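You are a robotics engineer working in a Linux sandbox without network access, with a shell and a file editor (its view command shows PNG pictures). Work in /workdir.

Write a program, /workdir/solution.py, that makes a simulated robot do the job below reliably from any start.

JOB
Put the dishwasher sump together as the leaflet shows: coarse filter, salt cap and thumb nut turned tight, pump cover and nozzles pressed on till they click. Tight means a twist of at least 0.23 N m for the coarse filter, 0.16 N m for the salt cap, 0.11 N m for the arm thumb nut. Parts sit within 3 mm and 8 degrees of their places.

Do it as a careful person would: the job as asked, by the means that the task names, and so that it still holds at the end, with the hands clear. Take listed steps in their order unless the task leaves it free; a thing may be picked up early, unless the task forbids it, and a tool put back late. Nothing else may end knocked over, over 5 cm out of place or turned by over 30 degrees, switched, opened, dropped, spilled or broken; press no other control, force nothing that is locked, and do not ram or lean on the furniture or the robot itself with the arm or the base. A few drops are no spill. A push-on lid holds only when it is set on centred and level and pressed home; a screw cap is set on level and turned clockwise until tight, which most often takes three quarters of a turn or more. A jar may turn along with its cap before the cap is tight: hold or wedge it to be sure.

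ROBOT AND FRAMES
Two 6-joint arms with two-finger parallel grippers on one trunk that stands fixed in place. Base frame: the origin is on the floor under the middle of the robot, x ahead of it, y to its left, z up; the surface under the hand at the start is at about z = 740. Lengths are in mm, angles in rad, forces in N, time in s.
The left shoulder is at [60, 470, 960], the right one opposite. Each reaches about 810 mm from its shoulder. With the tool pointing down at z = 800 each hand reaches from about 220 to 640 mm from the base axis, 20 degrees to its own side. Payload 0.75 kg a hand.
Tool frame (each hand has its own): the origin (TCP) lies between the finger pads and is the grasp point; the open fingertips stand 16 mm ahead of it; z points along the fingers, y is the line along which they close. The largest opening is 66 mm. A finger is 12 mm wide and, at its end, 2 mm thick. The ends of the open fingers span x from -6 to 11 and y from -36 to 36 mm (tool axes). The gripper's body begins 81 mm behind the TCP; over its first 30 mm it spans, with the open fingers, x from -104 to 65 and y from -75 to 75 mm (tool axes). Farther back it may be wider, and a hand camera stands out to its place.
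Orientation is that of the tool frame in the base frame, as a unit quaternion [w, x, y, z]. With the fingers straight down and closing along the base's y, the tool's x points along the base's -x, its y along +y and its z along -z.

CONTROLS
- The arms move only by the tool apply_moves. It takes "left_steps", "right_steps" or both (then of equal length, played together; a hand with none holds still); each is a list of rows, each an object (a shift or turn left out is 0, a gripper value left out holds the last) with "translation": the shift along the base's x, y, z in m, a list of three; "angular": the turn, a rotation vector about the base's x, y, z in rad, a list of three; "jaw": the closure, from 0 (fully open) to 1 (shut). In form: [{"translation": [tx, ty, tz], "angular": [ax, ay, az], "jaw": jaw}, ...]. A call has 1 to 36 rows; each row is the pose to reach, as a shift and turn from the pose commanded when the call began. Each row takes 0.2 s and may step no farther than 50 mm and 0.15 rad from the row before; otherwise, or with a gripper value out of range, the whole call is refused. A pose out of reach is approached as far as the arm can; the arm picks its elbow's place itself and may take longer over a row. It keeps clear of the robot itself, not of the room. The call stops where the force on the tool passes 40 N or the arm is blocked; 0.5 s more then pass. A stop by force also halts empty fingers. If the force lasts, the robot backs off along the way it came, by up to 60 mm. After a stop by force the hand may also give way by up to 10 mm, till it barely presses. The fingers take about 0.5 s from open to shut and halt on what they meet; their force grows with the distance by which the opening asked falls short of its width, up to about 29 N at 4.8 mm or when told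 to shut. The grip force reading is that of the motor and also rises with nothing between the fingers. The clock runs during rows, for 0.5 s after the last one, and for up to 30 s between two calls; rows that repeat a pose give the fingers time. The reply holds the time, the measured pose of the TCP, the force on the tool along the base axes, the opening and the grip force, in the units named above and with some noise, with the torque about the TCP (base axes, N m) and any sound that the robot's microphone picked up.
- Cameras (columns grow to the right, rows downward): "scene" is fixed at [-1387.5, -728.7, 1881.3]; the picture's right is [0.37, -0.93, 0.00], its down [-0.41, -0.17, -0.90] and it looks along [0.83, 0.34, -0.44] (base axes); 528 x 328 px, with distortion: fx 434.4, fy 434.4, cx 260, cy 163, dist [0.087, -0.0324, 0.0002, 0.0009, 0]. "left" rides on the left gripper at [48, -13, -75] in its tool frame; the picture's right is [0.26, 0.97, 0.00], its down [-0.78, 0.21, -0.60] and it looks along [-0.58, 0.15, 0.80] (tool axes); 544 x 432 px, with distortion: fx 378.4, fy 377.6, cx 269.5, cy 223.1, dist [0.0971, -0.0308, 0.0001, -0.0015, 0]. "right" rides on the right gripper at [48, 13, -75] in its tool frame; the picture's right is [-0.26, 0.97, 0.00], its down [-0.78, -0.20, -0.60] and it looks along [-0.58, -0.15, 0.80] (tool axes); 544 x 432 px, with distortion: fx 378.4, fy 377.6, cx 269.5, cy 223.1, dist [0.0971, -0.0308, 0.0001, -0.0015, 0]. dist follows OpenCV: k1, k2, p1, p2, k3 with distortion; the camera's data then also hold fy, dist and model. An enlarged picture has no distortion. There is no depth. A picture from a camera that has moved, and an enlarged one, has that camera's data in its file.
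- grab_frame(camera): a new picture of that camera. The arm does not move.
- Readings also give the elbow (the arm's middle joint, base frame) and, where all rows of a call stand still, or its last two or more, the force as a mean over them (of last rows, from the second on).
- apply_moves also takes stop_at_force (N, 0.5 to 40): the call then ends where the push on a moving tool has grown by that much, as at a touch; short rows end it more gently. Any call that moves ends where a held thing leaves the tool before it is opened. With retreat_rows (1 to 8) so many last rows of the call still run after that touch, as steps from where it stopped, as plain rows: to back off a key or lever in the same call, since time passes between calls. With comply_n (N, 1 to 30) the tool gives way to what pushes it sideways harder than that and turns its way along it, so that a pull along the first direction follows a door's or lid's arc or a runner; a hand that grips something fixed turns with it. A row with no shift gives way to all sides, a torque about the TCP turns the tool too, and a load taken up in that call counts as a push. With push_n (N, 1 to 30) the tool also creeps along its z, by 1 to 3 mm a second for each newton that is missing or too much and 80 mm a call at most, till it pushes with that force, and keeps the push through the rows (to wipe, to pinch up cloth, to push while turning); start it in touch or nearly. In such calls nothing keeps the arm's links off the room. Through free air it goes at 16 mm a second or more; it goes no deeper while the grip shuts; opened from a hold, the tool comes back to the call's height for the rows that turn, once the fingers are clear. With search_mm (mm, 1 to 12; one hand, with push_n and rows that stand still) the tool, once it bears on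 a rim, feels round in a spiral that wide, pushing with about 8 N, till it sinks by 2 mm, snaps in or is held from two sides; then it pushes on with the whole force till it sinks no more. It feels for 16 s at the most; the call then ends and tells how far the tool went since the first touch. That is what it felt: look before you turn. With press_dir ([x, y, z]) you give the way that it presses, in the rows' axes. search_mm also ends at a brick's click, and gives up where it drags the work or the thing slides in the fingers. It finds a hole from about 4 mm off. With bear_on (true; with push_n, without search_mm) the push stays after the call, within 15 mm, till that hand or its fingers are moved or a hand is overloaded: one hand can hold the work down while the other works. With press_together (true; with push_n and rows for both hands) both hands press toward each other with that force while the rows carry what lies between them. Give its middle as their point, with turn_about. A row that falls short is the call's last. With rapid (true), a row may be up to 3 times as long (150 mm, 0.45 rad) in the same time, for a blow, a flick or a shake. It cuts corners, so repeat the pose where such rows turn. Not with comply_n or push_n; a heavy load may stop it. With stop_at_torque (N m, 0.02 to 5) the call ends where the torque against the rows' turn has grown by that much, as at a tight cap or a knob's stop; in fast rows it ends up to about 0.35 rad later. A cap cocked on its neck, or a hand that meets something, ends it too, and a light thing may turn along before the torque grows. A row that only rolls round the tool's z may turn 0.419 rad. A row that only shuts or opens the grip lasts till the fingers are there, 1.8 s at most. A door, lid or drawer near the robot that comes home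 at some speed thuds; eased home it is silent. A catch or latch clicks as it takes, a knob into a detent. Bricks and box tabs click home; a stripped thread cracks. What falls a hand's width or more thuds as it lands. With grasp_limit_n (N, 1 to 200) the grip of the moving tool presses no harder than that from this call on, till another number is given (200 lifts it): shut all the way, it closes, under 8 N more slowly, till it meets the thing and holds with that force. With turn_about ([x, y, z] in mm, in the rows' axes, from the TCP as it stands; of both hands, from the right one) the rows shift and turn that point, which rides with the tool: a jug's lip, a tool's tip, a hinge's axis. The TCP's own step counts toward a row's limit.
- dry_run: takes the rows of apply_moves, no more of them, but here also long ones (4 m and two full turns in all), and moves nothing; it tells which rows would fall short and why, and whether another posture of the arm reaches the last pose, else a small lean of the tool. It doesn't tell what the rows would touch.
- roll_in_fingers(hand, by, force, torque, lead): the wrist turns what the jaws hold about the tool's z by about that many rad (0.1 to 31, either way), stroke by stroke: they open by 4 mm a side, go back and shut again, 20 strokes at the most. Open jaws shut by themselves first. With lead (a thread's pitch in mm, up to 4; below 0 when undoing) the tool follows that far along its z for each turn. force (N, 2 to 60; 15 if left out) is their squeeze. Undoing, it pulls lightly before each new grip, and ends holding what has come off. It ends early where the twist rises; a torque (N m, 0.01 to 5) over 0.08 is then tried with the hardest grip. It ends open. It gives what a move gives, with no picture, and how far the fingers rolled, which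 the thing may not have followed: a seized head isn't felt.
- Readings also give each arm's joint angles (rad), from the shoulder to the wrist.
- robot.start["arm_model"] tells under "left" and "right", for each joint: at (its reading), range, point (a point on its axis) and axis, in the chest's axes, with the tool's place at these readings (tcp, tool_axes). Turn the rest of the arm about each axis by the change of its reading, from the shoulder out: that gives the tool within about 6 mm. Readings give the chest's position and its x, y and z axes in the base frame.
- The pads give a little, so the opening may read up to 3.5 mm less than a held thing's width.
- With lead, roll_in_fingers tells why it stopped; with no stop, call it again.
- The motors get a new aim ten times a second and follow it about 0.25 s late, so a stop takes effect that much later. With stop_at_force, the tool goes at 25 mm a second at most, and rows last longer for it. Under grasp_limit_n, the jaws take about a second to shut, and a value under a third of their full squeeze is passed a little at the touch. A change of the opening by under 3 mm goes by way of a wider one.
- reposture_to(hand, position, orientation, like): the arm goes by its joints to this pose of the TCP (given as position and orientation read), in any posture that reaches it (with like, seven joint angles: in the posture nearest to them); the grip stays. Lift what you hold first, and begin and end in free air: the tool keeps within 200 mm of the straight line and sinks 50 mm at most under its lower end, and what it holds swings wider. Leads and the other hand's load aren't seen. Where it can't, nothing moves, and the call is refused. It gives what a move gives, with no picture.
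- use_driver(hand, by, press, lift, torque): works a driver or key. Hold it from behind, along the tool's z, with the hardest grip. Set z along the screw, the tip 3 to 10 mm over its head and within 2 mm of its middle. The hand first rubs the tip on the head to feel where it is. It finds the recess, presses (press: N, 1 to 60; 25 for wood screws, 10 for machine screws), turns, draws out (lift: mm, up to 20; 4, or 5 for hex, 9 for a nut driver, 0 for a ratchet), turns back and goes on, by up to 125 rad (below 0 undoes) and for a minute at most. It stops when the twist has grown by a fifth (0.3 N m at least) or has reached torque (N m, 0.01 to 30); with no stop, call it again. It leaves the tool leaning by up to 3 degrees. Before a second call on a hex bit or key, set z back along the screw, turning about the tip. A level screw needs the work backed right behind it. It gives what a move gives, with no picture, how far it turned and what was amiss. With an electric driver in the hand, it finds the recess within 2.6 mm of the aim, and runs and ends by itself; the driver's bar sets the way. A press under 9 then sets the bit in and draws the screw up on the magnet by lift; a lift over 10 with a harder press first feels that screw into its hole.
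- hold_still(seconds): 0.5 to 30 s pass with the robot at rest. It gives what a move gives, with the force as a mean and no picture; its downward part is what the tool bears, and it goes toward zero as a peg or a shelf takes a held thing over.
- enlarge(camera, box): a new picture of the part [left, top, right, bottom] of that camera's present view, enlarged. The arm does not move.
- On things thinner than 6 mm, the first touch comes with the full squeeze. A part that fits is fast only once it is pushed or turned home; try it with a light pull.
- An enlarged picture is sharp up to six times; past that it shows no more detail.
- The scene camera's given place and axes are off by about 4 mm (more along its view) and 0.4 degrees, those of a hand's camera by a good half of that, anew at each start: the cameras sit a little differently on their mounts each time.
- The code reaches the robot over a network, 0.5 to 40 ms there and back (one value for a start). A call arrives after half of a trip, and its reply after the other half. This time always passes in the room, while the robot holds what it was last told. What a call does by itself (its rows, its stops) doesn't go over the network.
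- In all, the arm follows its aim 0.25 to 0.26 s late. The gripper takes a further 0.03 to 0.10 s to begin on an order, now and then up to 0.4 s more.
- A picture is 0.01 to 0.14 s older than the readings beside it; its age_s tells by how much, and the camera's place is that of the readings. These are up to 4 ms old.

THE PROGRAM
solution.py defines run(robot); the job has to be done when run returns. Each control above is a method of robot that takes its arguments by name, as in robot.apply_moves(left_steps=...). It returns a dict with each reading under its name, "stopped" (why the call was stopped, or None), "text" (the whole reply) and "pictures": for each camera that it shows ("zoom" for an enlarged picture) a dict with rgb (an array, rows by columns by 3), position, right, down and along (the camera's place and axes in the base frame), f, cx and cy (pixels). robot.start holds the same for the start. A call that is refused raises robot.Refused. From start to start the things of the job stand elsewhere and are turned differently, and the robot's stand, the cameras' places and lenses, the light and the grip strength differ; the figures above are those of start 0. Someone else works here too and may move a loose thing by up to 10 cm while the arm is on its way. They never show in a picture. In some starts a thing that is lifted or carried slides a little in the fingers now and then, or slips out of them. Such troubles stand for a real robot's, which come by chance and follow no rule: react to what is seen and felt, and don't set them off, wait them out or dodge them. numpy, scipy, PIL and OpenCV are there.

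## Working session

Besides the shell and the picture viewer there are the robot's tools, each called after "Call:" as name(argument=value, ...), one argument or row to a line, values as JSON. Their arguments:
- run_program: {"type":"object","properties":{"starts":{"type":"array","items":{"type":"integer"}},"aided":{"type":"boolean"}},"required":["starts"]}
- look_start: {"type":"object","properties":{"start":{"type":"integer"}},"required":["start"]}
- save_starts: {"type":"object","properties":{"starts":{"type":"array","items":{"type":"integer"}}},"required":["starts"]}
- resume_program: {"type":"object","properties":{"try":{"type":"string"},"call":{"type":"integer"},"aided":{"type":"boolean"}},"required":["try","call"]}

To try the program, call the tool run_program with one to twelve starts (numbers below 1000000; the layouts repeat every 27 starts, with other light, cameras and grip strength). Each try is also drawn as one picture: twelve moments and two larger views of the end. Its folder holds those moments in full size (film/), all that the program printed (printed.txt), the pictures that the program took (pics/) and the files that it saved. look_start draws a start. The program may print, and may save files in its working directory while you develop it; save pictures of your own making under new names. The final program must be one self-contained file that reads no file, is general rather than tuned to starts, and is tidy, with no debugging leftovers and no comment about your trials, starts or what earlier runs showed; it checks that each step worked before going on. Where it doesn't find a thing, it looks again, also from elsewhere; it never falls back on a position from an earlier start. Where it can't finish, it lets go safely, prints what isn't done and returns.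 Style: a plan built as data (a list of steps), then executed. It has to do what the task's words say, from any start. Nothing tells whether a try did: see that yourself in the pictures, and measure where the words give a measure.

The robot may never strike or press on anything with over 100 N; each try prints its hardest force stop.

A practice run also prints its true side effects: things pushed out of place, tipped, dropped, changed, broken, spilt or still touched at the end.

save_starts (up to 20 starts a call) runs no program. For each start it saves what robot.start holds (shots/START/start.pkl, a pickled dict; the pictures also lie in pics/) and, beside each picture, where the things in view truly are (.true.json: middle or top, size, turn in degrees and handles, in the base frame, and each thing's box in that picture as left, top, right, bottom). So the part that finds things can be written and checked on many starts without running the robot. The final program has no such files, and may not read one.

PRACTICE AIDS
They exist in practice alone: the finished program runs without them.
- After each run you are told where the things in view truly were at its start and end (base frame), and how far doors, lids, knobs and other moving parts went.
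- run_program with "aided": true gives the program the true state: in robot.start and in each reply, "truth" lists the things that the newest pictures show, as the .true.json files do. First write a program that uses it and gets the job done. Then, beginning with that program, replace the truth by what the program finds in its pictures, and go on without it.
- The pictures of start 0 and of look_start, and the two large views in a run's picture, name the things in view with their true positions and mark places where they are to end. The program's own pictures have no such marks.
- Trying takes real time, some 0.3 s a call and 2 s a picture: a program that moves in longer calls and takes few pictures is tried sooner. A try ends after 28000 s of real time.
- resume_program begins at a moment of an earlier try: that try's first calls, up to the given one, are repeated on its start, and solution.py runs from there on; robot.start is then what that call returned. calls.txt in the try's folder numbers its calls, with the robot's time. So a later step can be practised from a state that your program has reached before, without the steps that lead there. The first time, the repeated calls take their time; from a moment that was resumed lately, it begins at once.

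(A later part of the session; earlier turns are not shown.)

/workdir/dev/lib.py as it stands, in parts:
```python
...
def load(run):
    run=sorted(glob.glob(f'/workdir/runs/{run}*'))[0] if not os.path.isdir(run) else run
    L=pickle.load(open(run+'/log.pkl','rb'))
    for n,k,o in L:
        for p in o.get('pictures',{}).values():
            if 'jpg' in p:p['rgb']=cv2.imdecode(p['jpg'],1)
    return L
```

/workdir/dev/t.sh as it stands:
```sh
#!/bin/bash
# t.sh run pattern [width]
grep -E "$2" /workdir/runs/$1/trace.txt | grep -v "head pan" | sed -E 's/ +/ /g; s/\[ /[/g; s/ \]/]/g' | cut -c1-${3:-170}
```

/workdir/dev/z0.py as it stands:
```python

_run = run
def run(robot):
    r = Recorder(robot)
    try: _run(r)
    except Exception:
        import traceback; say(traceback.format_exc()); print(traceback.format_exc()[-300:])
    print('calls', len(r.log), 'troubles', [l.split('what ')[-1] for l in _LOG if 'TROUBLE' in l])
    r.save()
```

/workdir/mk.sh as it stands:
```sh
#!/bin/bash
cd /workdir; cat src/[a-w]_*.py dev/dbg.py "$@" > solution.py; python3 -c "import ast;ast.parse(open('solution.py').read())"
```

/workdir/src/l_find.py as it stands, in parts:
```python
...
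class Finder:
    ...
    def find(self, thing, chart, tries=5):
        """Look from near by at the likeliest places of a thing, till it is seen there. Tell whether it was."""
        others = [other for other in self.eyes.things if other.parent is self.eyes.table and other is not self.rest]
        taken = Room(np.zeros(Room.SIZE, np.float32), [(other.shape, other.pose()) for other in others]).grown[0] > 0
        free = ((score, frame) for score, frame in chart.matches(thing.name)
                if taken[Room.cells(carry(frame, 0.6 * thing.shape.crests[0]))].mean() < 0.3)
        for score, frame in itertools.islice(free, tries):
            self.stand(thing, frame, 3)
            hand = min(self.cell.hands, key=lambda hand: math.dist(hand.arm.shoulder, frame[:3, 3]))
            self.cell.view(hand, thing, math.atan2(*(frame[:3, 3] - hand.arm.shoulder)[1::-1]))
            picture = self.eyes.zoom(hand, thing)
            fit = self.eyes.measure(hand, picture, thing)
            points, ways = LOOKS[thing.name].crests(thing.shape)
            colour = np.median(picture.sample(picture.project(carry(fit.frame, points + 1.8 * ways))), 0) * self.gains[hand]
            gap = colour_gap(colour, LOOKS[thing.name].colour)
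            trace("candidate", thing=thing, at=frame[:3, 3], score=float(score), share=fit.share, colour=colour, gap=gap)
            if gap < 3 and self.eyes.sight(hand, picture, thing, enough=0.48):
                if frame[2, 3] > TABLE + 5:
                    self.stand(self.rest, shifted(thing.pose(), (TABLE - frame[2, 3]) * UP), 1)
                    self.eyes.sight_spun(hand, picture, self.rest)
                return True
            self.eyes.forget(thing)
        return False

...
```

Call:
run_program(
  starts=[20,2,25,6],
  aided=true,
)

```text
start 20: the program ran to its end; ended at 240 s after 96 calls; force stops 0; side effects: none; picture: runs/031_start20/film.png
truly, at the start (base frame, mm): dishwasher sump middle [636.0, -64.0, 798.0], turned -93.0 degrees; sump seal middle [468.0, 166.0, 751.0], turned -89.0 degrees; flat screen middle [657.0, 152.0, 750.0], turned 110.0 degrees; fine filter middle [385.0, 204.0, 769.0], turned -26.0 degrees; pump impeller middle [739.0, -356.0, 753.0], turned -86.0 degrees; bearing ring middle [677.0, -222.0, 744.0], turned -160.0 degrees; spray arm middle [410.0, -55.0, 750.0], turned -90.0 degrees; coarse filter middle [671.0, -322.0, 773.0], turned 88.0 degrees; pump cover middle [544.0, -286.0, 756.0], turned -65.0 degrees; salt cap middle [422.0, -297.0, 750.0], turned 66.0 degrees; arm thumb nut middle [345.0, -58.0, 749.0], turned -43.0 degrees; blue nozzle middle [503.0, -131.0, 747.0], turned 179.0 degrees; orange nozzle middle [485.0, 106.0, 749.0], turned 28.0 degrees; blue nozzle middle [457.0, -35.0, 747.0], turned -96.0 degrees; orange nozzle middle [516.0, -203.0, 749.0], turned -147.0 degrees; outlet pipe middle [410.0, 305.0, 777.0], turned -90.0 degrees
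truly, at the end (base frame, mm): dishwasher sump middle [636.0, -64.0, 798.0], turned -93.0 degrees; sump seal middle [468.0, 166.0, 751.0], turned -89.0 degrees; flat screen middle [657.0, 152.0, 750.0], turned 110.0 degrees; fine filter middle [385.0, 204.0, 769.0], turned -26.0 degrees; pump impeller middle [739.0, -356.0, 753.0], turned -86.0 degrees; bearing ring middle [677.0, -222.0, 744.0], turned -160.0 degrees; spray arm middle [410.0, -55.0, 750.0], turned -90.0 degrees; coarse filter middle [671.0, -322.0, 773.0], turned 88.0 degrees; pump cover middle [544.0, -286.0, 756.0], turned -65.0 degrees; salt cap middle [422.0, -297.0, 750.0], turned 66.0 degrees; arm thumb nut middle [345.0, -58.0, 749.0], turned -43.0 degrees; blue nozzle middle [503.0, -131.0, 747.0], turned 179.0 degrees; orange nozzle middle [485.0, 106.0, 749.0], turned 28.0 degrees; blue nozzle middle [457.0, -35.0, 747.0], turned -96.0 degrees; orange nozzle middle [516.0, -203.0, 749.0], turned -147.0 degrees; outlet pipe middle [410.0, 305.0, 777.0], turned -90.0 degrees
calls 97 16

start 2: the program ran to its end; ended at 251 s after 98 calls; force stops 0; side effects: none; picture: runs/031_start2/film.png
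truly, at the start (base frame, mm): dishwasher sump middle [521.0, -18.0, 798.0], turned -91.0 degrees; sump seal middle [362.0, 111.0, 751.0], turned -101.0 degrees; flat screen middle [524.0, 194.0, 750.0], turned -168.0 degrees; fine filter middle [291.0, 223.0, 769.0], turned 5.0 degrees; pump impeller middle [642.0, 34.0, 753.0], turned -89.0 degrees; bearing ring middle [377.0, -249.0, 744.0], turned 154.0 degrees; spray arm middle [297.0, -70.0, 750.0], turned -88.0 degrees; coarse filter middle [639.0, -230.0, 773.0], turned 1.0 degrees; pump cover middle [523.0, -215.0, 756.0], turned 129.0 degrees; salt cap middle [388.0, 27.0, 750.0], turned -84.0 degrees; arm thumb nut middle [262.0, -282.0, 749.0], turned 22.0 degrees; blue nozzle middle [391.0, 203.0, 747.0], turned 45.0 degrees; orange nozzle middle [401.0, -96.0, 749.0], turned 135.0 degrees; blue nozzle middle [328.0, -275.0, 747.0], turned -88.0 degrees; orange nozzle middle [429.0, -168.0, 749.0], turned 36.0 degrees; seal rest middle [362.0, 111.0, 744.0], turned -101.0 degrees
truly, at the end (base frame, mm): dishwasher sump middle [521.0, -18.0, 798.0], turned -91.0 degrees; sump seal middle [362.0, 111.0, 751.0], turned -101.0 degrees; flat screen middle [524.0, 194.0, 750.0], turned -168.0 degrees; fine filter middle [291.0, 223.0, 769.0], turned 5.0 degrees; pump impeller middle [642.0, 34.0, 753.0], turned -89.0 degrees; bearing ring middle [377.0, -249.0, 744.0], turned 154.0 degrees; spray arm middle [297.0, -70.0, 750.0], turned -88.0 degrees; coarse filter middle [639.0, -230.0, 773.0], turned 1.0 degrees; pump cover middle [523.0, -215.0, 756.0], turned 129.0 degrees; salt cap middle [388.0, 27.0, 750.0], turned -84.0 degrees; arm thumb nut middle [262.0, -282.0, 749.0], turned 22.0 degrees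; orange nozzle middle [401.0, -96.0, 749.0], turned 135.0 degrees; blue nozzle middle [328.0, -275.0, 747.0], turned -88.0 degrees; orange nozzle middle [429.0, -168.0, 749.0], turned 36.0 degrees; outlet pipe middle [310.0, 355.0, 777.0], turned -90.0 degrees; yellow baby bottle middle [400.0, -355.0, 796.0], turned -90.0 degrees
calls 99 16

start 25: the program ran to its end; ended at 246 s after 98 calls; force stops 0; side effects: none; picture: runs/031_start25/film.png
truly, at the start (base frame, mm): dishwasher sump middle [510.0, -9.0, 798.0], turned -79.0 degrees; sump seal middle [402.0, 217.0, 751.0], turned -86.0 degrees; flat screen middle [555.0, 206.0, 750.0], turned 115.0 degrees; fine filter middle [317.0, 204.0, 769.0], turned 76.0 degrees; pump impeller middle [374.0, -259.0, 753.0], turned -95.0 degrees; bearing ring middle [262.0, -354.0, 744.0], turned -110.0 degrees; spray arm middle [295.0, 5.0, 750.0], turned -86.0 degrees; coarse filter middle [601.0, -242.0, 773.0], turned 18.0 degrees; pump cover middle [288.0, -196.0, 756.0], turned 168.0 degrees; salt cap middle [491.0, -278.0, 750.0], turned -90.0 degrees; arm thumb nut middle [403.0, -189.0, 749.0], turned 94.0 degrees; blue nozzle middle [381.0, 23.0, 747.0], turned -65.0 degrees; orange nozzle middle [637.0, 97.0, 749.0], turned -88.0 degrees; blue nozzle middle [646.0, 45.0, 747.0], turned -45.0 degrees; orange nozzle middle [648.0, -61.0, 749.0], turned 141.0 degrees; seal rest middle [402.0, 217.0, 744.0], turned -86.0 degrees
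truly, at the end (base frame, mm): dishwasher sump middle [510.0, -9.0, 798.0], turned -79.0 degrees; sump seal middle [402.0, 217.0, 751.0], turned -86.0 degrees; flat screen middle [555.0, 206.0, 750.0], turned 115.0 degrees; fine filter middle [317.0, 204.0, 769.0], turned 76.0 degrees; pump impeller middle [374.0, -259.0, 753.0], turned -95.0 degrees; spray arm middle [295.0, 5.0, 750.0], turned -86.0 degrees; coarse filter middle [601.0, -242.0, 773.0], turned 18.0 degrees; pump cover middle [288.0, -196.0, 756.0], turned 168.0 degrees; salt cap middle [491.0, -278.0, 750.0], turned -90.0 degrees; arm thumb nut middle [403.0, -189.0, 749.0], turned 94.0 degrees; blue nozzle middle [381.0, 23.0, 747.0], turned -65.0 degrees; orange nozzle middle [637.0, 97.0, 749.0], turned -88.0 degrees; blue nozzle middle [646.0, 45.0, 747.0], turned -45.0 degrees; orange nozzle middle [648.0, -61.0, 749.0], turned 141.0 degrees; yellow baby bottle middle [400.0, -355.0, 796.0], turned -90.0 degrees; outlet pipe middle [310.0, 355.0, 777.0], turned -90.0 degrees
calls 99 16

start 6: the program ran to its end; ended at 241 s after 95 calls; force stops 0; side effects: none; picture: runs/031_start6/film.png
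truly, at the start (base frame, mm): dishwasher sump middle [545.0, 102.0, 798.0], turned -99.0 degrees; sump seal middle [402.0, 295.0, 751.0], turned -86.0 degrees; flat screen middle [538.0, 298.0, 750.0], turned -88.0 degrees; fine filter middle [323.0, 272.0, 769.0], turned -86.0 degrees; pump impeller middle [375.0, 70.0, 753.0], turned -121.0 degrees; bearing ring middle [377.0, 199.0, 744.0], turned -22.0 degrees; spray arm middle [310.0, 95.0, 750.0], turned -90.0 degrees; coarse filter middle [571.0, -119.0, 773.0], turned 4.0 degrees; pump cover middle [491.0, -85.0, 756.0], turned -27.0 degrees; salt cap middle [331.0, -113.0, 750.0], turned 119.0 degrees; arm thumb nut middle [253.0, 81.0, 749.0], turned -82.0 degrees; blue nozzle middle [377.0, 141.0, 747.0], turned -101.0 degrees; orange nozzle middle [401.0, 15.0, 749.0], turned -132.0 degrees; trap cup middle [393.0, 417.0, 764.0], turned -90.0 degrees; yellow baby bottle middle [400.0, -255.0, 796.0], turned -90.0 degrees; seal rest middle [402.0, 295.0, 744.0], turned -86.0 degrees
truly, at the end (base frame, mm): dishwasher sump middle [545.0, 102.0, 798.0], turned -99.0 degrees; sump seal middle [402.0, 295.0, 751.0], turned -86.0 degrees; flat screen middle [538.0, 298.0, 750.0], turned -88.0 degrees; fine filter middle [323.0, 272.0, 769.0], turned -86.0 degrees; pump impeller middle [375.0, 70.0, 753.0], turned -121.0 degrees; bearing ring middle [377.0, 199.0, 744.0], turned -22.0 degrees; spray arm middle [310.0, 95.0, 750.0], turned -90.0 degrees; coarse filter middle [571.0, -119.0, 773.0], turned 4.0 degrees; pump cover middle [491.0, -85.0, 756.0], turned -27.0 degrees; salt cap middle [331.0, -113.0, 750.0], turned 119.0 degrees; arm thumb nut middle [253.0, 81.0, 749.0], turned -82.0 degrees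; orange nozzle middle [401.0, 15.0, 749.0], turned -132.0 degrees; outlet pipe middle [310.0, 455.0, 777.0], turned -90.0 degrees; trap cup middle [393.0, 417.0, 764.0], turned -90.0 degrees; dip tube middle [395.0, 497.0, 774.0], turned -90.0 degrees; bottle teat middle [315.0, -386.0, 758.0], turned -90.0 degrees
calls 96 16
```

```bash
cd /workdir; for s in 20 2; do echo == $s; dev/t.sh 031_start$s "candidate|calibrated|obstacles|TROUBLE|Error" 400 | sed 's/candidate thing //; s/ score//; s/ colour//' ; done; for s in 25 6; do echo == $s; dev/t.sh 031_start$s "candidate" | awk '{for(i=1;i<=NF;i++){if($i=="share")a=$(i+1); if($i=="gap")g=$(i+1)}; printf "%s:%s/%s ", $4,a,g}'; echo; dev/t.sh 031_start$s "calibrated|obstacles" 500; done
```

```text
== 20
[61] calibrated left 10
[63] spray arm at [412. -56. 740.] 0.67 share 0.75 [219.74 220.44 220.18] gap 0.41
[66] flat screen at [658. 150. 740.] 0.67 share 0.89 [157.31 153.37 146.83] gap 0.33
[68] seal at [472. 164. 749.] 0.76 share 1.00 [65.41 63.69 62.27] gap 1.06
[71] coarse filter at [670. -326. 740.] 0.52 share 0.72 [61.15 156.41 158.2] gap 0.42
[73] salt cap at [422. -298. 740.] 0.80 share 0.64 [92.01 184.01 98.71] gap 0.58
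[76] fine filter at [390. 202. 740.] 0.84 share 0.91 [261.37 266.3 263.05] gap 0.65
[79] pump cover at [546. -288. 740.] 0.84 share 0.66 [255.48 258.47 266.93] gap 0.89
[81] bearing ring at [678. -226. 740.] 0.61 share 0.83 [219.14 71.5 63.3] gap 0.76
[83] blue nozzle at [460. -36. 740.] 0.61 share 0.83 [64.7 105.9 186.81] gap 1.05
[85] blue nozzle at [504. -134. 740.] 0.58 share 0.87 [74.44 125.21 219.39] gap 1.15
[88] orange nozzle at [488. 104. 740.] 0.55 share 0.91 [235.47 128.93 43.31] gap 0.82
[91] orange nozzle at [518. -206. 740.] 0.52 share 0.91 [248.39 140.9 52.88] gap 0.48
[93] thumb nut at [348. -60. 740.] 0.63 share 0.61 [107.64 108.42 109.93] gap 0.27
[95] impeller at [740. -360. 740.] 0.23 share 0.90 [255.46 253.98 204.74] gap 0.41
[95] obstacles [(416, -538, 18, 0), (416, -470, 18, 0), (416, -402, 18, 3), (498, 266, 32, 12), (510, -522, 20, 18), (684, 264, 20, 21), (794, 362, 12, 27), (498, 266, 28, 42), (684, 346, 14, 60), (500, 346, 14, 66), (590, 276, 16, 72), (414, 304, 14, 75), (590, 332, 22, 75), (564, 482, 18, 105), (500, -406, 14, 111), (584, -406, 14, 114), (668, -406, 14, 114)]
== 2
[62] calibrated left 6
[64] spray arm at [296. -68. 740.] 0.70 share 0.78 [200.25 200.9 200.24] gap 0.19
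[67] flat screen at [522. 196. 740.] 0.60 share 0.91 [159.2 156.6 151.99] gap 0.47
[69] seal at [360. 112. 749.] 0.75 share 1.00 [59.59 57.84 56.33] gap 1.01
[72] coarse filter at [636. -228. 740.] 0.50 share 0.72 [55.67 140.23 142.87] gap 0.39
[75] salt cap at [386. 28. 740.] 0.78 share 0.76 [85.11 171.63 93.13] gap 0.60
[77] fine filter at [290. 224. 740.] 0.84 share 0.93 [245.41 248.08 243.69] gap 0.49
[80] pump cover at [522. -214. 740.] 0.87 share 0.70 [258.41 258.81 250.75] gap 0.40
[82] bearing ring at [376. -248. 740.] 0.75 share 0.84 [221.78 69.48 61.58] gap 0.87
[85] blue nozzle at [390. 206. 740.] 0.60 share 0.87 [59.35 97.83 168.49] gap 1.07
[88] blue nozzle at [326. -274. 740.] 0.56 share 0.83 [60.19 102.07 180.71] gap 1.18
[90] orange nozzle at [400. -94. 740.] 0.58 share 0.91 [238.93 130.95 42.22] gap 0.89
[92] orange nozzle at [428. -166. 740.] 0.54 share 0.94 [225.5 121.57 43.03] gap 0.79
[94] thumb nut at [262. -280. 740.] 0.70 share 0.56 [98.59 99.45 101.42] gap 0.37
[97] impeller at [640. 36. 740.] 0.32 share 0.88 [233.29 220.76 177.8] gap 0.17
[97] obstacles [(314, -484, 18, 0), (314, -416, 18, 3), (314, -348, 18, 3), (514, -478, 32, 15), (408, -468, 20, 18), (408, -550, 20, 21), (578, 318, 20, 21), (702, -204, 12, 30), (390, 320, 28, 42), (578, 400, 14, 60), (392, 398, 14, 69), (482, 330, 16, 72), (482, 388, 22, 72), (308, 356, 14, 75), (456, 536, 18, 105), (398, -354, 14, 111), (484, -354, 14, 111), (568, -352, 14, 111)]
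== 25
spray:0.74/0.25 flat:0.82/0.28 seal:1.00/1.05 coarse:0.75/0.58 salt:0.65/0.81 fine:0.84/0.50 pump:0.68/0.30 bearing:0.76/0.96 blue:0.83/1.18 blue:0.82/1.20 orange:0.83/0.80 orange:0.86/0.62 thumb:0.63/0.33 impeller:0.82/0.19 
[61] calibrated left 8
[97] obstacles [(318, -484, 18, 0), (318, -416, 18, 3), (318, -348, 18, 3), (520, -478, 32, 9), (318, -572, 18, 12), (414, -468, 12, 15), (414, -552, 20, 18), (580, 320, 20, 21), (394, 320, 26, 42), (580, 400, 14, 63), (396, 400, 14, 66), (486, 332, 16, 72), (486, 388, 22, 72), (310, 358, 14, 75), (460, 538, 18, 105), (404, -352, 14, 108), (488, -352, 14, 111), (572, -352, 14, 111)]
== 6
spray:0.83/0.31 flat:0.85/0.49 seal:1.00/1.07 coarse:0.69/0.56 salt:0.69/0.75 fine:0.88/0.19 pump:0.70/0.44 bearing:0.80/1.08 blue:0.78/0.89 blue:0.89/1.08 orange:0.94/0.98 orange:0.94/0.98 thumb:0.67/0.41 impeller:0.84/0.15 
[61] calibrated left 7
[94] obstacles [(320, -250, 18, 3), (320, -386, 18, 6), (320, -318, 18, 6), (320, -542, 18, 15), (320, -476, 18, 15), (520, -534, 32, 15), (416, -542, 12, 18), (416, -456, 12, 18), (416, -372, 12, 18), (520, -382, 30, 18), (586, 416, 18, 21), (520, -456, 26, 27), (398, 416, 26, 45), (588, 498, 14, 60), (400, 496, 14, 69), (492, 426, 18, 75), (492, 484, 24, 75), (316, 454, 14, 78), (406, -256, 24, 90), (576, -256, 14, 111), (404, -256, 14, 114), (490, -256, 14, 114)]
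```

```bash
cd /workdir; sed -i 's/enough=0.48/enough=0.45/' src/l_find.py; ./mk.sh dev/z0.py; (nohup sh -c 'for i in $(seq 1 60); do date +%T; top -bn2 -d 5 | awk "/^top/{n++} n==2" | sed -n "3,4p;8,10p"; sleep 55; done' > /tmp/top.log 2>&1 &)
```

```text
(no output)
```

Call:
run_program(
  starts=[6,8,11,13,2,14],
  aided=true,
)

```text
start 6: the program ran to its end; ended at 967 s after 634 calls; force stops 0; side effects: none; picture: runs/032_start6/film.png
truly, at the start (base frame, mm): dishwasher sump middle [545.0, 102.0, 798.0], turned -99.0 degrees; sump seal middle [402.0, 295.0, 751.0], turned -86.0 degrees; flat screen middle [538.0, 298.0, 750.0], turned -88.0 degrees; fine filter middle [323.0, 272.0, 769.0], turned -86.0 degrees; pump impeller middle [375.0, 70.0, 753.0], turned -121.0 degrees; bearing ring middle [377.0, 199.0, 744.0], turned -22.0 degrees; spray arm middle [310.0, 95.0, 750.0], turned -90.0 degrees; coarse filter middle [571.0, -119.0, 773.0], turned 4.0 degrees; pump cover middle [491.0, -85.0, 756.0], turned -27.0 degrees; salt cap middle [331.0, -113.0, 750.0], turned 119.0 degrees; arm thumb nut middle [253.0, 81.0, 749.0], turned -82.0 degrees; blue nozzle middle [377.0, 141.0, 747.0], turned -101.0 degrees; orange nozzle middle [401.0, 15.0, 749.0], turned -132.0 degrees; trap cup middle [393.0, 417.0, 764.0], turned -90.0 degrees; yellow baby bottle middle [400.0, -255.0, 796.0], turned -90.0 degrees; seal rest middle [402.0, 295.0, 744.0], turned -86.0 degrees
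truly, at the end (base frame, mm): dishwasher sump middle [540.0, 102.0, 798.0], turned -102.0 degrees; flat screen middle [555.0, 168.0, 800.0], turned -102.0 degrees; bearing ring middle [571.0, 85.0, 828.0], turned -28.0 degrees; spray arm middle [572.0, 84.0, 842.0], turned -103.0 degrees; coarse filter middle [547.0, 170.0, 795.0], turned -140.0 degrees; pump cover middle [495.0, 102.0, 802.0], turned 1.0 degrees; salt cap middle [490.0, 25.0, 798.0], turned 146.0 degrees; arm thumb nut middle [253.0, 81.0, 749.0], turned -82.0 degrees; orange nozzle middle [401.0, 15.0, 749.0], turned -132.0 degrees; outlet pipe middle [310.0, 455.0, 777.0], turned -90.0 degrees; trap cup middle [393.0, 417.0, 764.0], turned -90.0 degrees; dip tube middle [395.0, 497.0, 774.0], turned -90.0 degrees; bottle teat middle [315.0, -386.0, 758.0], turned -90.0 degrees; vent insert middle [315.0, -475.0, 749.0], turned -90.0 degrees; trap body middle [485.0, 461.0, 777.0], turned -90.0 degrees; bottle teat middle [315.0, -318.0, 758.0], turned -90.0 degrees
Not done: thumb nut, blue nozzle, blue nozzle, orange nozzle, orange nozzle (the fingers did not get down round the thumb nut).
calls 635 troubles ['the fingers did not get down round the thumb nut', 'the fingers did not get down round the thumb nut', 'the fingers did not get down round the thumb nut', 'the fingers did not get down round the thumb nut']

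start 8: the program ran to its end; ended at 1648 s after 1105 calls; force stops 0; side effects: none; picture: runs/032_start8/film.png
truly, at the start (base frame, mm): dishwasher sump middle [522.0, -43.0, 798.0], turned -89.0 degrees; sump seal middle [437.0, 169.0, 751.0], turned -79.0 degrees; flat screen middle [610.0, 156.0, 750.0], turned -106.0 degrees; fine filter middle [317.0, 178.0, 769.0], turned -120.0 degrees; pump impeller middle [383.0, -24.0, 753.0], turned 120.0 degrees; bearing ring middle [622.0, -239.0, 744.0], turned -51.0 degrees; spray arm middle [283.0, -46.0, 750.0], turned -94.0 degrees; coarse filter middle [604.0, -321.0, 773.0], turned -150.0 degrees; pump cover middle [367.0, -195.0, 756.0], turned -133.0 degrees; salt cap middle [323.0, -286.0, 750.0], turned 66.0 degrees; arm thumb nut middle [439.0, -302.0, 749.0], turned -45.0 degrees; blue nozzle middle [404.0, 55.0, 747.0], turned -133.0 degrees; orange nozzle middle [662.0, -118.0, 749.0], turned 140.0 degrees; blue nozzle middle [363.0, -131.0, 747.0], turned 69.0 degrees; orange nozzle middle [541.0, -269.0, 749.0], turned -84.0 degrees; yellow baby bottle middle [400.0, -405.0, 796.0], turned -90.0 degrees
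truly, at the end (base frame, mm): dishwasher sump middle [514.0, -52.0, 798.0], turned -93.0 degrees; flat screen middle [518.0, 16.0, 800.0], turned -93.0 degrees; bearing ring middle [548.0, -64.0, 828.0], turned -13.0 degrees; spray arm middle [547.0, -63.0, 842.0], turned -96.0 degrees; coarse filter middle [509.0, 16.0, 795.0], turned 100.0 degrees; pump cover middle [469.0, -59.0, 802.0], turned -135.0 degrees; salt cap middle [477.0, -136.0, 798.0], turned 60.0 degrees; arm thumb nut middle [547.0, -64.0, 855.0], turned 150.0 degrees; orange nozzle middle [558.0, 42.0, 855.0], turned 155.0 degrees; blue nozzle middle [553.0, -3.0, 853.0], turned 92.0 degrees; orange nozzle middle [536.0, -168.0, 855.0], turned -90.0 degrees; yellow baby bottle middle [400.0, -405.0, 796.0], turned -90.0 degrees; dip tube middle [395.0, 347.0, 774.0], turned -90.0 degrees; upturned half bowl middle [460.0, 485.0, 793.0], turned -90.0 degrees; outlet pipe middle [310.0, 305.0, 777.0], turned -90.0 degrees; bottle teat middle [315.0, -400.0, 758.0], turned -90.0 degrees
The sump is put together.
calls 1106 troubles ['the salt cap is not where it was']

start 11: the program ran to its end; ended at 747 s after 467 calls; force stops 0; side effects: none; picture: runs/032_start11/film.png
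truly, at the start (base frame, mm): dishwasher sump middle [532.0, 77.0, 798.0], turned -95.0 degrees; sump seal middle [396.0, 236.0, 751.0], turned -101.0 degrees; flat screen middle [558.0, 304.0, 750.0], turned -95.0 degrees; fine filter middle [306.0, 326.0, 769.0], turned 12.0 degrees; pump impeller middle [434.0, -91.0, 753.0], turned -34.0 degrees; bearing ring middle [257.0, 28.0, 744.0], turned -84.0 degrees; spray arm middle [321.0, 88.0, 750.0], turned -87.0 degrees; coarse filter middle [553.0, -173.0, 773.0], turned -62.0 degrees; pump cover middle [330.0, -105.0, 756.0], turned -64.0 degrees; salt cap middle [684.0, -184.0, 750.0], turned 43.0 degrees; arm thumb nut middle [392.0, 47.0, 749.0], turned -16.0 degrees; blue nozzle middle [456.0, 381.0, 747.0], turned 30.0 degrees; orange nozzle middle [625.0, 228.0, 749.0], turned -129.0 degrees; blue nozzle middle [368.0, -195.0, 747.0], turned -123.0 degrees; orange nozzle middle [471.0, -156.0, 749.0], turned -89.0 degrees; yellow baby bottle middle [400.0, -255.0, 796.0], turned -90.0 degrees
truly, at the end (base frame, mm): dishwasher sump middle [528.0, 75.0, 798.0], turned -97.0 degrees; flat screen middle [536.0, 142.0, 800.0], turned -97.0 degrees; fine filter middle [528.0, 143.0, 779.0], turned 5.0 degrees; bearing ring middle [257.0, 28.0, 744.0], turned -84.0 degrees; spray arm middle [321.0, 88.0, 750.0], turned -87.0 degrees; coarse filter middle [553.0, -173.0, 773.0], turned -62.0 degrees; pump cover middle [483.0, 70.0, 802.0], turned -21.0 degrees; salt cap middle [485.0, -7.0, 798.0], turned 71.0 degrees; arm thumb nut middle [392.0, 47.0, 749.0], turned -16.0 degrees; blue nozzle middle [456.0, 381.0, 747.0], turned 30.0 degrees; orange nozzle middle [471.0, -156.0, 749.0], turned -89.0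 degrees; outlet pipe middle [310.0, 455.0, 777.0], turned -90.0 degrees; trap cup middle [393.0, 417.0, 764.0], turned -90.0 degrees; dip tube middle [395.0, 497.0, 774.0], turned -90.0 degrees; vent insert middle [315.0, -475.0, 749.0], turned -90.0 degrees; trap body middle [485.0, 461.0, 777.0], turned -90.0 degrees
Not done: bearing ring, coarse filter, spray arm, thumb nut, blue nozzle, blue nozzle, orange nozzle, orange nozzle (the left arm was stopped: out of reach).
calls 468 troubles ['the impeller is not where it was', 'the left arm was stopped: out of reach', 'the left arm was stopped: out of reach', 'the fingers did not get down round the bearing ring', 'the left arm was stopped: out of reach']

start 13: the program ran to its end; ended at 780 s after 448 calls; force stops 0; side effects: none; picture: runs/032_start13/film.png
truly, at the start (base frame, mm): dishwasher sump middle [565.0, 8.0, 798.0], turned -96.0 degrees; sump seal middle [401.0, 192.0, 751.0], turned -64.0 degrees; flat screen middle [541.0, 212.0, 750.0], turned -97.0 degrees; fine filter middle [374.0, 74.0, 769.0], turned -71.0 degrees; pump impeller middle [434.0, -26.0, 753.0], turned 116.0 degrees; bearing ring middle [293.0, -264.0, 744.0], turned -108.0 degrees; spray arm middle [299.0, -9.0, 750.0], turned -89.0 degrees; coarse filter middle [557.0, -174.0, 773.0], turned -29.0 degrees; pump cover middle [621.0, -281.0, 756.0], turned 60.0 degrees; salt cap middle [404.0, -198.0, 750.0], turned -26.0 degrees; arm thumb nut middle [529.0, -249.0, 749.0], turned -115.0 degrees; blue nozzle middle [251.0, -71.0, 747.0], turned -93.0 degrees; orange nozzle middle [376.0, -118.0, 749.0], turned 77.0 degrees; blue nozzle middle [424.0, -291.0, 747.0], turned 51.0 degrees; orange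 nozzle middle [386.0, -280.0, 749.0], turned -10.0 degrees; seal rest middle [401.0, 192.0, 744.0], turned -64.0 degrees
truly, at the end (base frame, mm): dishwasher sump middle [565.0, 8.0, 798.0], turned -96.0 degrees; flat screen middle [572.0, 75.0, 800.0], turned -96.0 degrees; fine filter middle [374.0, 74.0, 769.0], turned -71.0 degrees; pump impeller middle [520.0, 2.0, 799.0], turned 131.0 degrees; bearing ring middle [293.0, -264.0, 744.0], turned -108.0 degrees; spray arm middle [299.0, -9.0, 750.0], turned -89.0 degrees; coarse filter middle [557.0, -174.0, 773.0], turned -29.0 degrees; pump cover middle [621.0, -281.0, 756.0], turned 60.0 degrees; salt cap middle [404.0, -198.0, 750.0], turned -26.0 degrees; arm thumb nut middle [529.0, -249.0, 749.0], turned -115.0 degrees; blue nozzle middle [251.0, -71.0, 747.0], turned -93.0 degrees; orange nozzle middle [376.0, -118.0, 749.0], turned 77.0 degrees; blue nozzle middle [424.0, -291.0, 747.0], turned 51.0 degrees; orange nozzle middle [386.0, -280.0, 749.0], turned -10.0 degrees; yellow baby bottle middle [400.0, -355.0, 796.0], turned -90.0 degrees; outlet pipe middle [310.0, 355.0, 777.0], turned -90.0 degrees
Not done: pump cover, fine filter, salt cap, bearing ring, coarse filter, spray arm, thumb nut, blue nozzle, blue nozzle, orange nozzle, orange nozzle (the pump cover is not where it was).
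calls 449 troubles ['the pump cover is not where it was', 'the pump cover is not where it was', 'the pump cover is not where it was', 'the pump cover is not where it was']

start 2: the program ran to its end; ended at 2587 s after 1856 calls; force stops 0; side effects: none; picture: runs/032_start2/film.png
truly, at the start (base frame, mm): dishwasher sump middle [521.0, -18.0, 798.0], turned -91.0 degrees; sump seal middle [362.0, 111.0, 751.0], turned -101.0 degrees; flat screen middle [524.0, 194.0, 750.0], turned -168.0 degrees; fine filter middle [291.0, 223.0, 769.0], turned 5.0 degrees; pump impeller middle [642.0, 34.0, 753.0], turned -89.0 degrees; bearing ring middle [377.0, -249.0, 744.0], turned 154.0 degrees; spray arm middle [297.0, -70.0, 750.0], turned -88.0 degrees; coarse filter middle [639.0, -230.0, 773.0], turned 1.0 degrees; pump cover middle [523.0, -215.0, 756.0], turned 129.0 degrees; salt cap middle [388.0, 27.0, 750.0], turned -84.0 degrees; arm thumb nut middle [262.0, -282.0, 749.0], turned 22.0 degrees; blue nozzle middle [391.0, 203.0, 747.0], turned 45.0 degrees; orange nozzle middle [401.0, -96.0, 749.0], turned 135.0 degrees; blue nozzle middle [328.0, -275.0, 747.0], turned -88.0 degrees; orange nozzle middle [429.0, -168.0, 749.0], turned 36.0 degrees; seal rest middle [362.0, 111.0, 744.0], turned -101.0 degrees
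truly, at the end (base frame, mm): dishwasher sump middle [508.0, -57.0, 798.0], turned -95.0 degrees; flat screen middle [513.0, 10.0, 800.0], turned -95.0 degrees; fine filter middle [505.0, 12.0, 779.0], turned -10.0 degrees; spray arm middle [540.0, -71.0, 842.0], turned -95.0 degrees; coarse filter middle [505.0, 11.0, 795.0], turned -158.0 degrees; pump cover middle [463.0, -64.0, 802.0], turned 103.0 degrees; salt cap middle [469.0, -141.0, 798.0], turned -88.0 degrees; arm thumb nut middle [541.0, -70.0, 855.0], turned -137.0 degrees; orange nozzle middle [423.0, -170.0, 749.0], turned 36.0 degrees; yellow baby bottle middle [400.0, -355.0, 796.0], turned -90.0 degrees; outlet pipe middle [310.0, 355.0, 777.0], turned -90.0 degrees; dip tube middle [395.0, 397.0, 774.0], turned -90.0 degrees; bottle teat middle [315.0, -418.0, 758.0], turned -90.0 degrees; trap cup middle [393.0, 317.0, 764.0], turned -90.0 degrees; bottle teat middle [315.0, -486.0, 758.0], turned -90.0 degrees; upturned half bowl middle [460.0, 535.0, 793.0], turned -90.0 degrees
Not done: orange nozzle, orange nozzle (the orange nozzle is not to be found).
calls 1857 troubles ['the fine filter is not where it was', 'the orange nozzle does not go on', 'the orange nozzle does not go on', 'the orange nozzle is not where it was', 'the orange nozzle is not to be found']

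start 14: the program ran to its end; ended at 1043 s after 644 calls; force stops 0; side effects: none; picture: runs/032_start14/film.png
truly, at the start (base frame, mm): dishwasher sump middle [535.0, -95.0, 798.0], turned -55.0 degrees; sump seal middle [442.0, 148.0, 751.0], turned -101.0 degrees; flat screen middle [584.0, 141.0, 750.0], turned 21.0 degrees; fine filter middle [319.0, 152.0, 769.0], turned 44.0 degrees; pump impeller middle [648.0, -316.0, 753.0], turned 0.0 degrees; bearing ring middle [370.0, -54.0, 744.0], turned 31.0 degrees; spray arm middle [301.0, -42.0, 750.0], turned -86.0 degrees; coarse filter middle [574.0, -320.0, 773.0], turned -98.0 degrees; pump cover middle [455.0, -284.0, 756.0], turned -94.0 degrees; salt cap middle [352.0, -278.0, 750.0], turned -100.0 degrees; arm thumb nut middle [279.0, -244.0, 749.0], turned 156.0 degrees; blue nozzle middle [439.0, 211.0, 747.0], turned 17.0 degrees; blue nozzle middle [519.0, -276.0, 747.0], turned 68.0 degrees; orange nozzle middle [363.0, 48.0, 749.0], turned 61.0 degrees; yellow baby bottle middle [400.0, -405.0, 796.0], turned -90.0 degrees; green baby bottle middle [485.0, -405.0, 796.0], turned -90.0 degrees
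truly, at the end (base frame, mm): dishwasher sump middle [533.0, -96.0, 798.0], turned -56.0 degrees; flat screen middle [495.0, -39.0, 800.0], turned -57.0 degrees; fine filter middle [489.0, -44.0, 779.0], turned 33.0 degrees; bearing ring middle [567.0, -85.0, 828.0], turned 15.0 degrees; spray arm middle [301.0, -42.0, 750.0], turned -86.0 degrees; coarse filter middle [614.0, -253.0, 764.0], turned -138.0 degrees; pump cover middle [502.0, -129.0, 802.0], turned -79.0 degrees; salt cap middle [555.0, -185.0, 798.0], turned -95.0 degrees; arm thumb nut middle [279.0, -244.0, 749.0], turned 156.0 degrees; blue nozzle middle [439.0, 211.0, 747.0], turned 17.0 degrees; orange nozzle middle [321.0, -341.0, 749.0], turned 85.0 degrees; orange nozzle middle [363.0, 48.0, 749.0], turned 61.0 degrees; yellow baby bottle middle [400.0, -405.0, 796.0], turned -90.0 degrees; dip tube middle [395.0, 347.0, 774.0], turned -90.0 degrees; upturned half bowl middle [460.0, 485.0, 793.0], turned -90.0 degrees; outlet pipe middle [310.0, 305.0, 777.0], turned -90.0 degrees
Not done: coarse filter, spray arm, thumb nut, blue nozzle, blue nozzle, orange nozzle, orange nozzle (the coarse filter is not where it was).
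calls 645 troubles ['the flat screen does not sit right', 'the flat screen does not sit right', 'the coarse filter is not where it was', 'the right arm was stopped: stopped in row 12 (right hand): the held thing left the tool; the commanded pose is now the measured one', 'the coarse filter is not where it was', 'the coarse filter is not where it was']
```

```bash
cd /workdir; sed -n '25,48p' /tmp/top.log | cut -c1-100; echo; dev/t.sh 032_start6 "." 190 | awk '/KEEP thumb/{f=1} f' | head -32
```

```text
12:18:01
%Cpu(s): 99.0 us,  0.8 sy,  0.0 ni,  0.0 id,  0.0 wa,  0.0 hi,  0.0 si,  0.2 st 
MiB Mem :   3984.7 total,   1395.3 free,   2357.2 used,    467.6 buff/cache     
 7677 agent     20   0  796800 418308  53824 S  81.9  10.3   0:46.40 python3.13
 7697 agent     20   0  691496 312984  53924 R  55.9   7.7   0:41.45 python3.13
 7689 agent     20   0  775088 396376  53760 R  54.1   9.7   0:40.03 python3.13
12:19:01
%Cpu(s): 90.0 us,  2.0 sy,  0.0 ni,  0.0 id,  0.0 wa,  0.0 hi,  0.0 si,  8.0 st 
MiB Mem :   3984.7 total,   1320.8 free,   2457.0 used,    442.2 buff/cache     
 7697 agent     20   0  741156 362848  53924 R  68.3   8.9   0:59.06 python3.13
 7689 agent     20   0  810760 432396  53760 R  65.3  10.6   0:58.23 python3.13
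 7661 agent     20   0  781556 403348  53832 S  23.0   9.9   1:00.43 python3.13
12:20:01
%Cpu(s): 84.6 us,  1.3 sy,  0.0 ni,  0.0 id,  0.0 wa,  0.0 hi,  0.0 si, 14.1 st 
MiB Mem :   3984.7 total,   1108.3 free,   2654.0 used,    457.8 buff/cache     
 7661 agent     20   0  918812 476612  53832 R  37.3  11.7   1:15.51 python3.13
 7677 agent     20   0  928028 469384  53824 R  35.7  11.5   1:11.15 python3.13
 7697 agent     20   0  896772 429940  53924 R  35.1  10.5   1:09.05 python3.13
12:21:02
%Cpu(s): 82.3 us,  1.0 sy,  0.0 ni,  0.0 id,  0.0 wa,  0.0 hi,  0.0 si, 16.7 st 
MiB Mem :   3984.7 total,    766.6 free,   3010.2 used,    443.2 buff/cache     
 7669 agent     20   0  905192 487520  53776 R  33.9  11.9   1:24.32 python3.13
 7661 agent     20   0  918812 525764  53832 R  26.9  12.9   1:32.36 python3.13
 7689 agent     20   0  921500 487440  53760 R  26.7  11.9   1:20.39 python3.13

[609] KEEP thumb nut
[609] route thumb nut left merit -9.34 tilt,way,yaw [21. -70. 140.] None
[610] travel left 794.79 miss [-0.48 -1.44 0.19]
[611] sight left thumb nut True 0.58 454 f 1102 sur 8 [259.36 80.86 -1.01 0. 0. -0.]
[612] travel left 782.78 miss [0.21 -1.55 0.4]
[613] sight left thumb nut True 0.52 448 f 923 sur 3 [259.41 80.96 -1.01 0. 0. -0.]
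[613] lower miss [-0.69 1.83 -18.46]
[614] TEXT left hand out of reach, approached as far as the arm can: row 2 (row 2: the arm would meet the robot's body; short by 4.0 mm and 0.017 rad)
[615] TROUBLE what the fingers did not get down round the thumb nut
[615] route thumb nut left merit -9.34 tilt,way,yaw [21. -70. 140.] None
[616] travel left 788.95 miss [-0.08 0.83 -1.74]
[617] sight left thumb nut True 0.57 453 f 1101 sur 1 [259.35 80.93 -1.02 0. 0. -0.01]
[618] travel left 782.73 miss [0.13 -1.53 1.94]
[619] sight left thumb nut True 0.50 450 f 931 sur 3 [259.36 81.04 -1.02 0. 0. -0.01]
[619] lower miss [-0.62 1.96 -19.56]
[620] TEXT left hand out of reach, approached as far as the arm can: row 2 (row 2: the arm would meet the robot's body; short by 4.0 mm and 0.017 rad)
[621] TROUBLE what the fingers did not get down round the thumb nut
[621] route thumb nut left merit -9.34 tilt,way,yaw [21. -70. 140.] None
[622] travel left 789.40 miss [0.58 0.19 0.1]
[623] sight left thumb nut True 0.56 453 f 1102 sur 3 [259.3 80.96 -1.02 0. 0. -0.01]
[624] travel left 782.71 miss [0.9 -1.49 0.66]
[625] sight left thumb nut True 0.52 448 f 923 sur 1 [259.37 80.98 -1.02 0. 0. -0.01]
[625] lower miss [-1.15 1.82 -18.5]
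[626] TEXT left hand out of reach, approached as far as the arm can: row 2 (row 2: the arm would meet the robot's body; short by 3.0 mm and 0.017 rad)
[627] TROUBLE what the fingers did not get down round the thumb nut
[627] route thumb nut left merit -9.34 tilt,way,yaw [21. -70. 140.] None
[628] travel left 788.92 miss [1.64 -0.18 -0.03]
[629] sight left thumb nut True 0.58 452 f 1096 sur 2 [259.43 81.03 -1.02 0. 0. -0.01]
[630] travel left 782.68 miss [1.35 -1.75 1.11]
[631] sight left thumb nut True 0.51 448 f 923 sur 1 [259.4 80.96 -1.02 0. 0.01 -0.01]
[631] lower miss [-1.74 1.96 -18.72]
[632] TEXT left hand out of reach, approached as far as the arm can: row 2 (row 2: the arm would meet the robot's body; short by 4.0 mm and 0.017 rad)
```

```bash
cd /workdir; dev/t.sh 032_start11 "." 230 | awk '/KEEP bearing/{f=1} f' | head -30; echo; dev/t.sh 032_start13 "." 190 | awk '/KEEP pump/{f=1} f' | grep -v "travel" | head -24
```

```text
[448] KEEP bearing ring
[448] route bearing ring left merit -8.88 tilt,way,yaw [21. -90. 150.] None
[449] travel left 791.72 miss [-0.17 -1.62 0.13]
[450] sight left bearing ring True 0.65 488 f 1277 sur 8 [249.35 28.73 0.22 -0. -0. -0.]
[451] TEXT left hand out of reach, approached as far as the arm can: row 2 (row 2: the arm would meet the robot's body; short by 4.0 mm and 0.0 rad)
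[452] travel left 774.22 miss [-0.39 0.76 3.88]
[452] TROUBLE what the left arm was stopped: out of reach
[452] route bearing ring left merit -8.88 tilt,way,yaw [21. -90. 150.] None
[453] travel left 778.11 miss [0.5 -0.49 0.63]
[454] sight left bearing ring True 0.64 490 f 1294 sur 2 [249.28 28.81 0.22 -0. -0. -0.]
[455] TEXT left hand out of reach, approached as far as the arm can: row 2 (row 2: the arm would meet the robot's body; short by 3.0 mm and 0.0 rad)
[456] travel left 774.23 miss [0.24 1.34 3.91]
[456] TROUBLE what the left arm was stopped: out of reach
[456] route bearing ring left merit -8.88 tilt,way,yaw [21. -90. 150.] None
[457] travel left 778.13 miss [-0.39 -0.44 0.01]
[458] sight left bearing ring True 0.62 490 f 1293 sur 1 [249.27 28.87 0.21 0. -0. -0.]
[459] travel left 774.21 miss [0.39 -0.11 3.1]
[460] sight left bearing ring True 0.64 481 f 1068 sur 3 [249.26 28.71 0.21 0. -0. -0.]
[460] lower miss [0.17 -0.23 -17.01]
[461] TEXT left hand out of reach, approached as far as the arm can: row 1 (row 1: the arm would meet the robot's body; short by 6.0 mm and 0.017 rad)
[462] TROUBLE what the fingers did not get down round the bearing ring
[462] route bearing ring left merit -8.87 tilt,way,yaw [21. -90. 150.] None
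[463] travel left 777.36 miss [0.37 -0.07 0.07]
[464] sight left bearing ring True 0.64 490 f 1293 sur 7 [249.23 28.57 0.21 0. -0. -0.]
[465] TEXT left hand out of reach, approached as far as the arm can: row 2 (row 2: the arm would meet the robot's body; short by 4.0 mm and 0.0 rad)
[466] travel left 774.17 miss [-0.08 2.09 4.03]
[466] TROUBLE what the left arm was stopped: out of reach
[467] travel left 778.20 miss [-0.07 -0.31 1.93]

[236] KEEP pump cover
[236] route pump cover left merit -10.85 tilt,way,yaw [24. 100. -50.] None
[239] sight left pump cover False 0.35 489 f 636 sur 0 [575.27 321.69 1.01 -0.01 -0.01 -0.01]
[239] TROUBLE what the pump cover is not where it was
[255] candidate thing pump cover at [576. 324. 740.] score 0.84 share 0.47 colour [258.24 252.87 241.41] gap 0.16
[255] sight left pump cover True 0.47 503 f 629 sur 0 [576.07 322.37 0.99 0.01 -0.01 -0.]
[255] route pump cover left merit -10.80 tilt,way,yaw [24. 100. -50.] None
[257] sight left pump cover True 0.54 478 f 636 sur 1427 [581.32 314.32 1. 0. -0.01 -0.01]
[259] sight left pump cover True 0.57 413 f 526 sur 39 [582.05 314.5 1.01 0. -0.01 -0.01]
[259] lower miss [0.37 -1.13 -26.47]
[260] lower miss [0.18 -0.1 -9.29]
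[261] lower miss [0.15 -0.49 -1.18]
[262] lower miss [0.55 -0.48 1.91]
[263] shut hand left thing pump cover width 54.70 expected 50.80 miss [0.55 -0.48 1.91]
[263] TROUBLE what the pump cover is not where it was
[281] candidate thing pump cover at [576. 324. 740.] score 0.84 share 0.44 colour [274.49 268.47 257.24] gap 0.31
[281] sight left pump cover False 0.44 511 f 633 sur 0 [576. 324. 0.87 0. 0. 0.]
[283] candidate thing pump cover at [392. 320. 740.] score 0.61 share 0.39 colour [264.83 259.19 246.99] gap 0.20
[283] sight left pump cover False 0.39 471 f 757 sur 0 [392. 320. 0.87 0. 0. 0.]
[285] candidate thing pump cover at [694. 420. 740.] score 0.37 share 0.24 colour [150.29 148.13 138.93] gap 1.60
[285] sight left pump cover False 0.24 501 f 633 sur 0 [694. 420. 0.87 0. 0. 0.]
[345] candidate thing pump cover at [576. 320. 740.] score 0.68 share 0.45 colour [268.49 262.55 251.48] gap 0.25
[345] sight left pump cover True 0.45 506 f 642 sur 0 [576.11 322.08 0.89 -0. -0.01 -0.]
[345] route pump cover left merit -10.84 tilt,way,yaw [24. 100. -50.] None
```

```bash
cd /workdir; grep -E "^[0-9]{2}:|Cpu|Mem" /tmp/top.log | paste - - - | awk '{print substr($1,1,5),$3,$(NF-3)}' | paste - - - - - - | head -12; for s in 6 8 11 13 2 14; do stat -c "%y $s" runs/032_start$s/log.pkl | cut -c12-19,36-; done; python3 - <<'EOF'
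import pickle,collections
L=pickle.load(open('/workdir/runs/032_start8/log.pkl','rb'))
print(collections.Counter(n for n,k,o in L)); print(collections.Counter((n,tuple(o.get('pictures',{}))) for n,k,o in L))
print(sum(len(k.get('left_steps',k.get('right_steps',[]))) for n,k,o in L))
EOF
```

```text
12:14 0.3 346.8	12:15 6.3 1285.2	12:16 98.4 2135.1	12:17 99.3 2261.5	12:18 99.0 2357.2	12:19 90.0 2457.0
12:20 84.6 2654.0	12:21 82.3 3010.2	12:22 49.1 2626.3	12:23 17.3 2651.2	12:24 24.7 2650.7	12:25 24.1 2682.6
12:26 11.6 2679.8	12:27 21.1 2899.4	12:28 12.0 3000.3	12:29 6.7 3164.6	12:30 7.1 3239.5	12:31 3.9 3262.7
12:32 11.3 3275.5	12:33 27.1 2625.2	12:34 9.7 2149.5	12:35 10.4 2169.9	12:36 14.4 2249.2	12:37 11.1 2262.4
12:38 1.5 2326.5	12:39 5.8 2460.6	12:40 1.2 1342.4	12:41 0.7 1330.6	12:42 0.6 1310.2	12:43 0.6 1316.4
12:44 0.5 1316.6	12:45 0.7 1327.7	12:46 0.5 1329.2	12:47 0.6 1333.2	12:48 0.4 1333.1	12:49 1.2 1337.6
12:50 0.4 1336.5	12:51 4.0 1341.3	12:52 7.4 1346.3	12:53 3.9 1349.4	12:54 5.1 1337.2	12:55 1.4 1359.1
12:56 1.2 1358.7	12:57 0.5 1320.1	12:58 4.4 1351.1	12:59 1.0 1375.9	13:00 0.4 836.9	13:01 0.6 864.2
13:02 0.4 856.1	13:03 0.7 840.5	13:04 0.4 848.9	13:05 0.4 856.3	13:06 0.4 840.9	13:07 0.3 853.6
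13:08 0.5 854.3	13:09 0.5 867.9	13:10 0.4 845.2	13:11 0.5 872.3	13:12 2.7 884.3	13:13 0.4 873.8
12:39:34 6
12:59:17 8
12:33:22 11
12:32:41 13
13:38:06 2
12:39:57 14
Counter({'apply_moves': 909, 'grab_frame': 102, 'enlarge': 92, 'reposture_to': 2, 'start': 1})
Counter({('apply_moves', ()): 909, ('enlarge', ('zoom',)): 92, ('grab_frame', ('right',)): 71, ('grab_frame', ('left',)): 31, ('reposture_to', ()): 2, ('start', ('scene', 'right', 'left')): 1})
4730
```

```bash
cd /workdir; dev/t.sh 032_start14 "." 190 | awk '/KEEP coarse/{f=1} f' | grep -vE "travel|candidate" | head -24; echo; dev/t.sh 032_start14 "route|seated|entered|TROUBLE|held|truth flat" 170 | awk '/route flat/{f=1} /route pump/{f=0} f'
```

```text
[501] KEEP coarse filter
[501] route coarse filter right merit -5.24 tilt,way,yaw [12. -130. 230.] None
[503] sight right coarse filter False 0.12 410 f 489 sur 0 [573.14 -319.75 0.02 0. 0. 82.27]
[503] TROUBLE what the coarse filter is not where it was
[519] sight right coarse filter True 0.65 367 f 489 sur 0 [580.77 -263.99 0.34 -0. 0. 84.06]
[519] route coarse filter right merit -3.97 tilt,way,yaw [12. -60. 160.] None
[521] sight right coarse filter True 0.67 374 f 486 sur 9 [580.62 -263.93 0.33 0. 0. 86.1]
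[523] sight right coarse filter True 0.62 284 f 455 sur 4 [580.57 -263.82 0.33 0. 0. 85.61]
[524] lower miss [-0.75 -0.27 -26.98]
[525] lower miss [0.28 -0.21 -8.48]
[526] lower miss [0.29 1.32 -0.85]
[527] lower miss [-0.48 0.21 0.42]
[528] shut hand right thing coarse filter width 50.80 expected 51.20 miss [-0.48 0.21 0.42]
[530] sight right coarse filter True 0.60 389 f 461 sur 6 [14.62 0.13 59.65 -86.61 -146.03 8.8]
[530] held thing coarse filter change [-0.56 0.14 -1.02 0.02 0.1 1.45]
[531] TEXT heard: thud
[531] STOPPED stopped in row 12 (right hand): the held thing left the tool; the commanded pose is now the measured one
[532] TROUBLE what the right arm was stopped: stopped in row 12 (right hand): the held thing left the tool; the commanded pose is now the measured one
[535] route coarse filter right merit -4.29 tilt,way,yaw [15. -60. 160.] None
[537] sight right coarse filter False 0.21 408 f 492 sur 0 [529.38 -108.36 109.23 -0.17 0.67 98.24]
[537] TROUBLE what the coarse filter is not where it was
[555] sight right coarse filter False 0.32 383 f 595 sur 0 [600. -242. 0.33 0. 0. 131.79]
[558] sight left coarse filter False 0.17 404 f 596 sur 0 [490. 376. 0.33 0. 0. 148.98]
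[560] sight left coarse filter False 0.23 399 f 595 sur 0 [490. 308. 0.33 0. 0. 17.19]

[160] route flat screen left merit -14.37 tilt,way,yaw [33. 0. 0.] None
[170] held thing flat screen change [2.38 -0.55 -0.76 -0.38 -0.73 -1.99]
[183] entered thing flat screen entered True entry 6.60 clicked False off [0.74 -0.05 0.3 0.13 0.06 -0.68]
[189] seated thing flat screen free 0.81 off [5.71 2.22 -5.09 -1.89 -3.03 -0.05] home 0.58 felt True
[189] truth flat screen [496.0, -40.0, 800.0] [790.0, 810.0] -55.00 0
[189] TROUBLE what the flat screen does not sit right
[189] route flat screen right merit -11.59 tilt,way,yaw [24. 90. 0.] None
[202] held thing flat screen change [-2.17 0.37 2.21 -0.47 0.28 -0.6]
[217] entered thing flat screen entered True entry 6.60 clicked False off [-0.51 0.45 -1.75 -0.18 0.17 -0.15]
[223] seated thing flat screen free 0.82 off [-1.17 3.93 -4.04 2.17 0.41 -0.01] home 0.60 felt True
[223] truth flat screen [497.0, -39.0, 800.0] [790.0, 810.0] -55.00 0
[223] TROUBLE what the flat screen does not sit right
[223] route flat screen right merit -7.91 tilt,way,yaw [24. 90. 0.] None
[232] held thing flat screen change [1.8 0.31 -2.22 -1.01 3.25 0.95]
[246] entered thing flat screen entered True entry 6.60 clicked False off [-0.23 0.99 -2.16 -1.27 0.58 0.08]
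[252] seated thing flat screen free 0.78 off [2.49 3.38 -2.22 -1.94 -0.39 -0.01] home 0.74 felt True
[252] truth flat screen [496.0, -39.0, 800.0] [790.0, 810.0] -56.00 0
```

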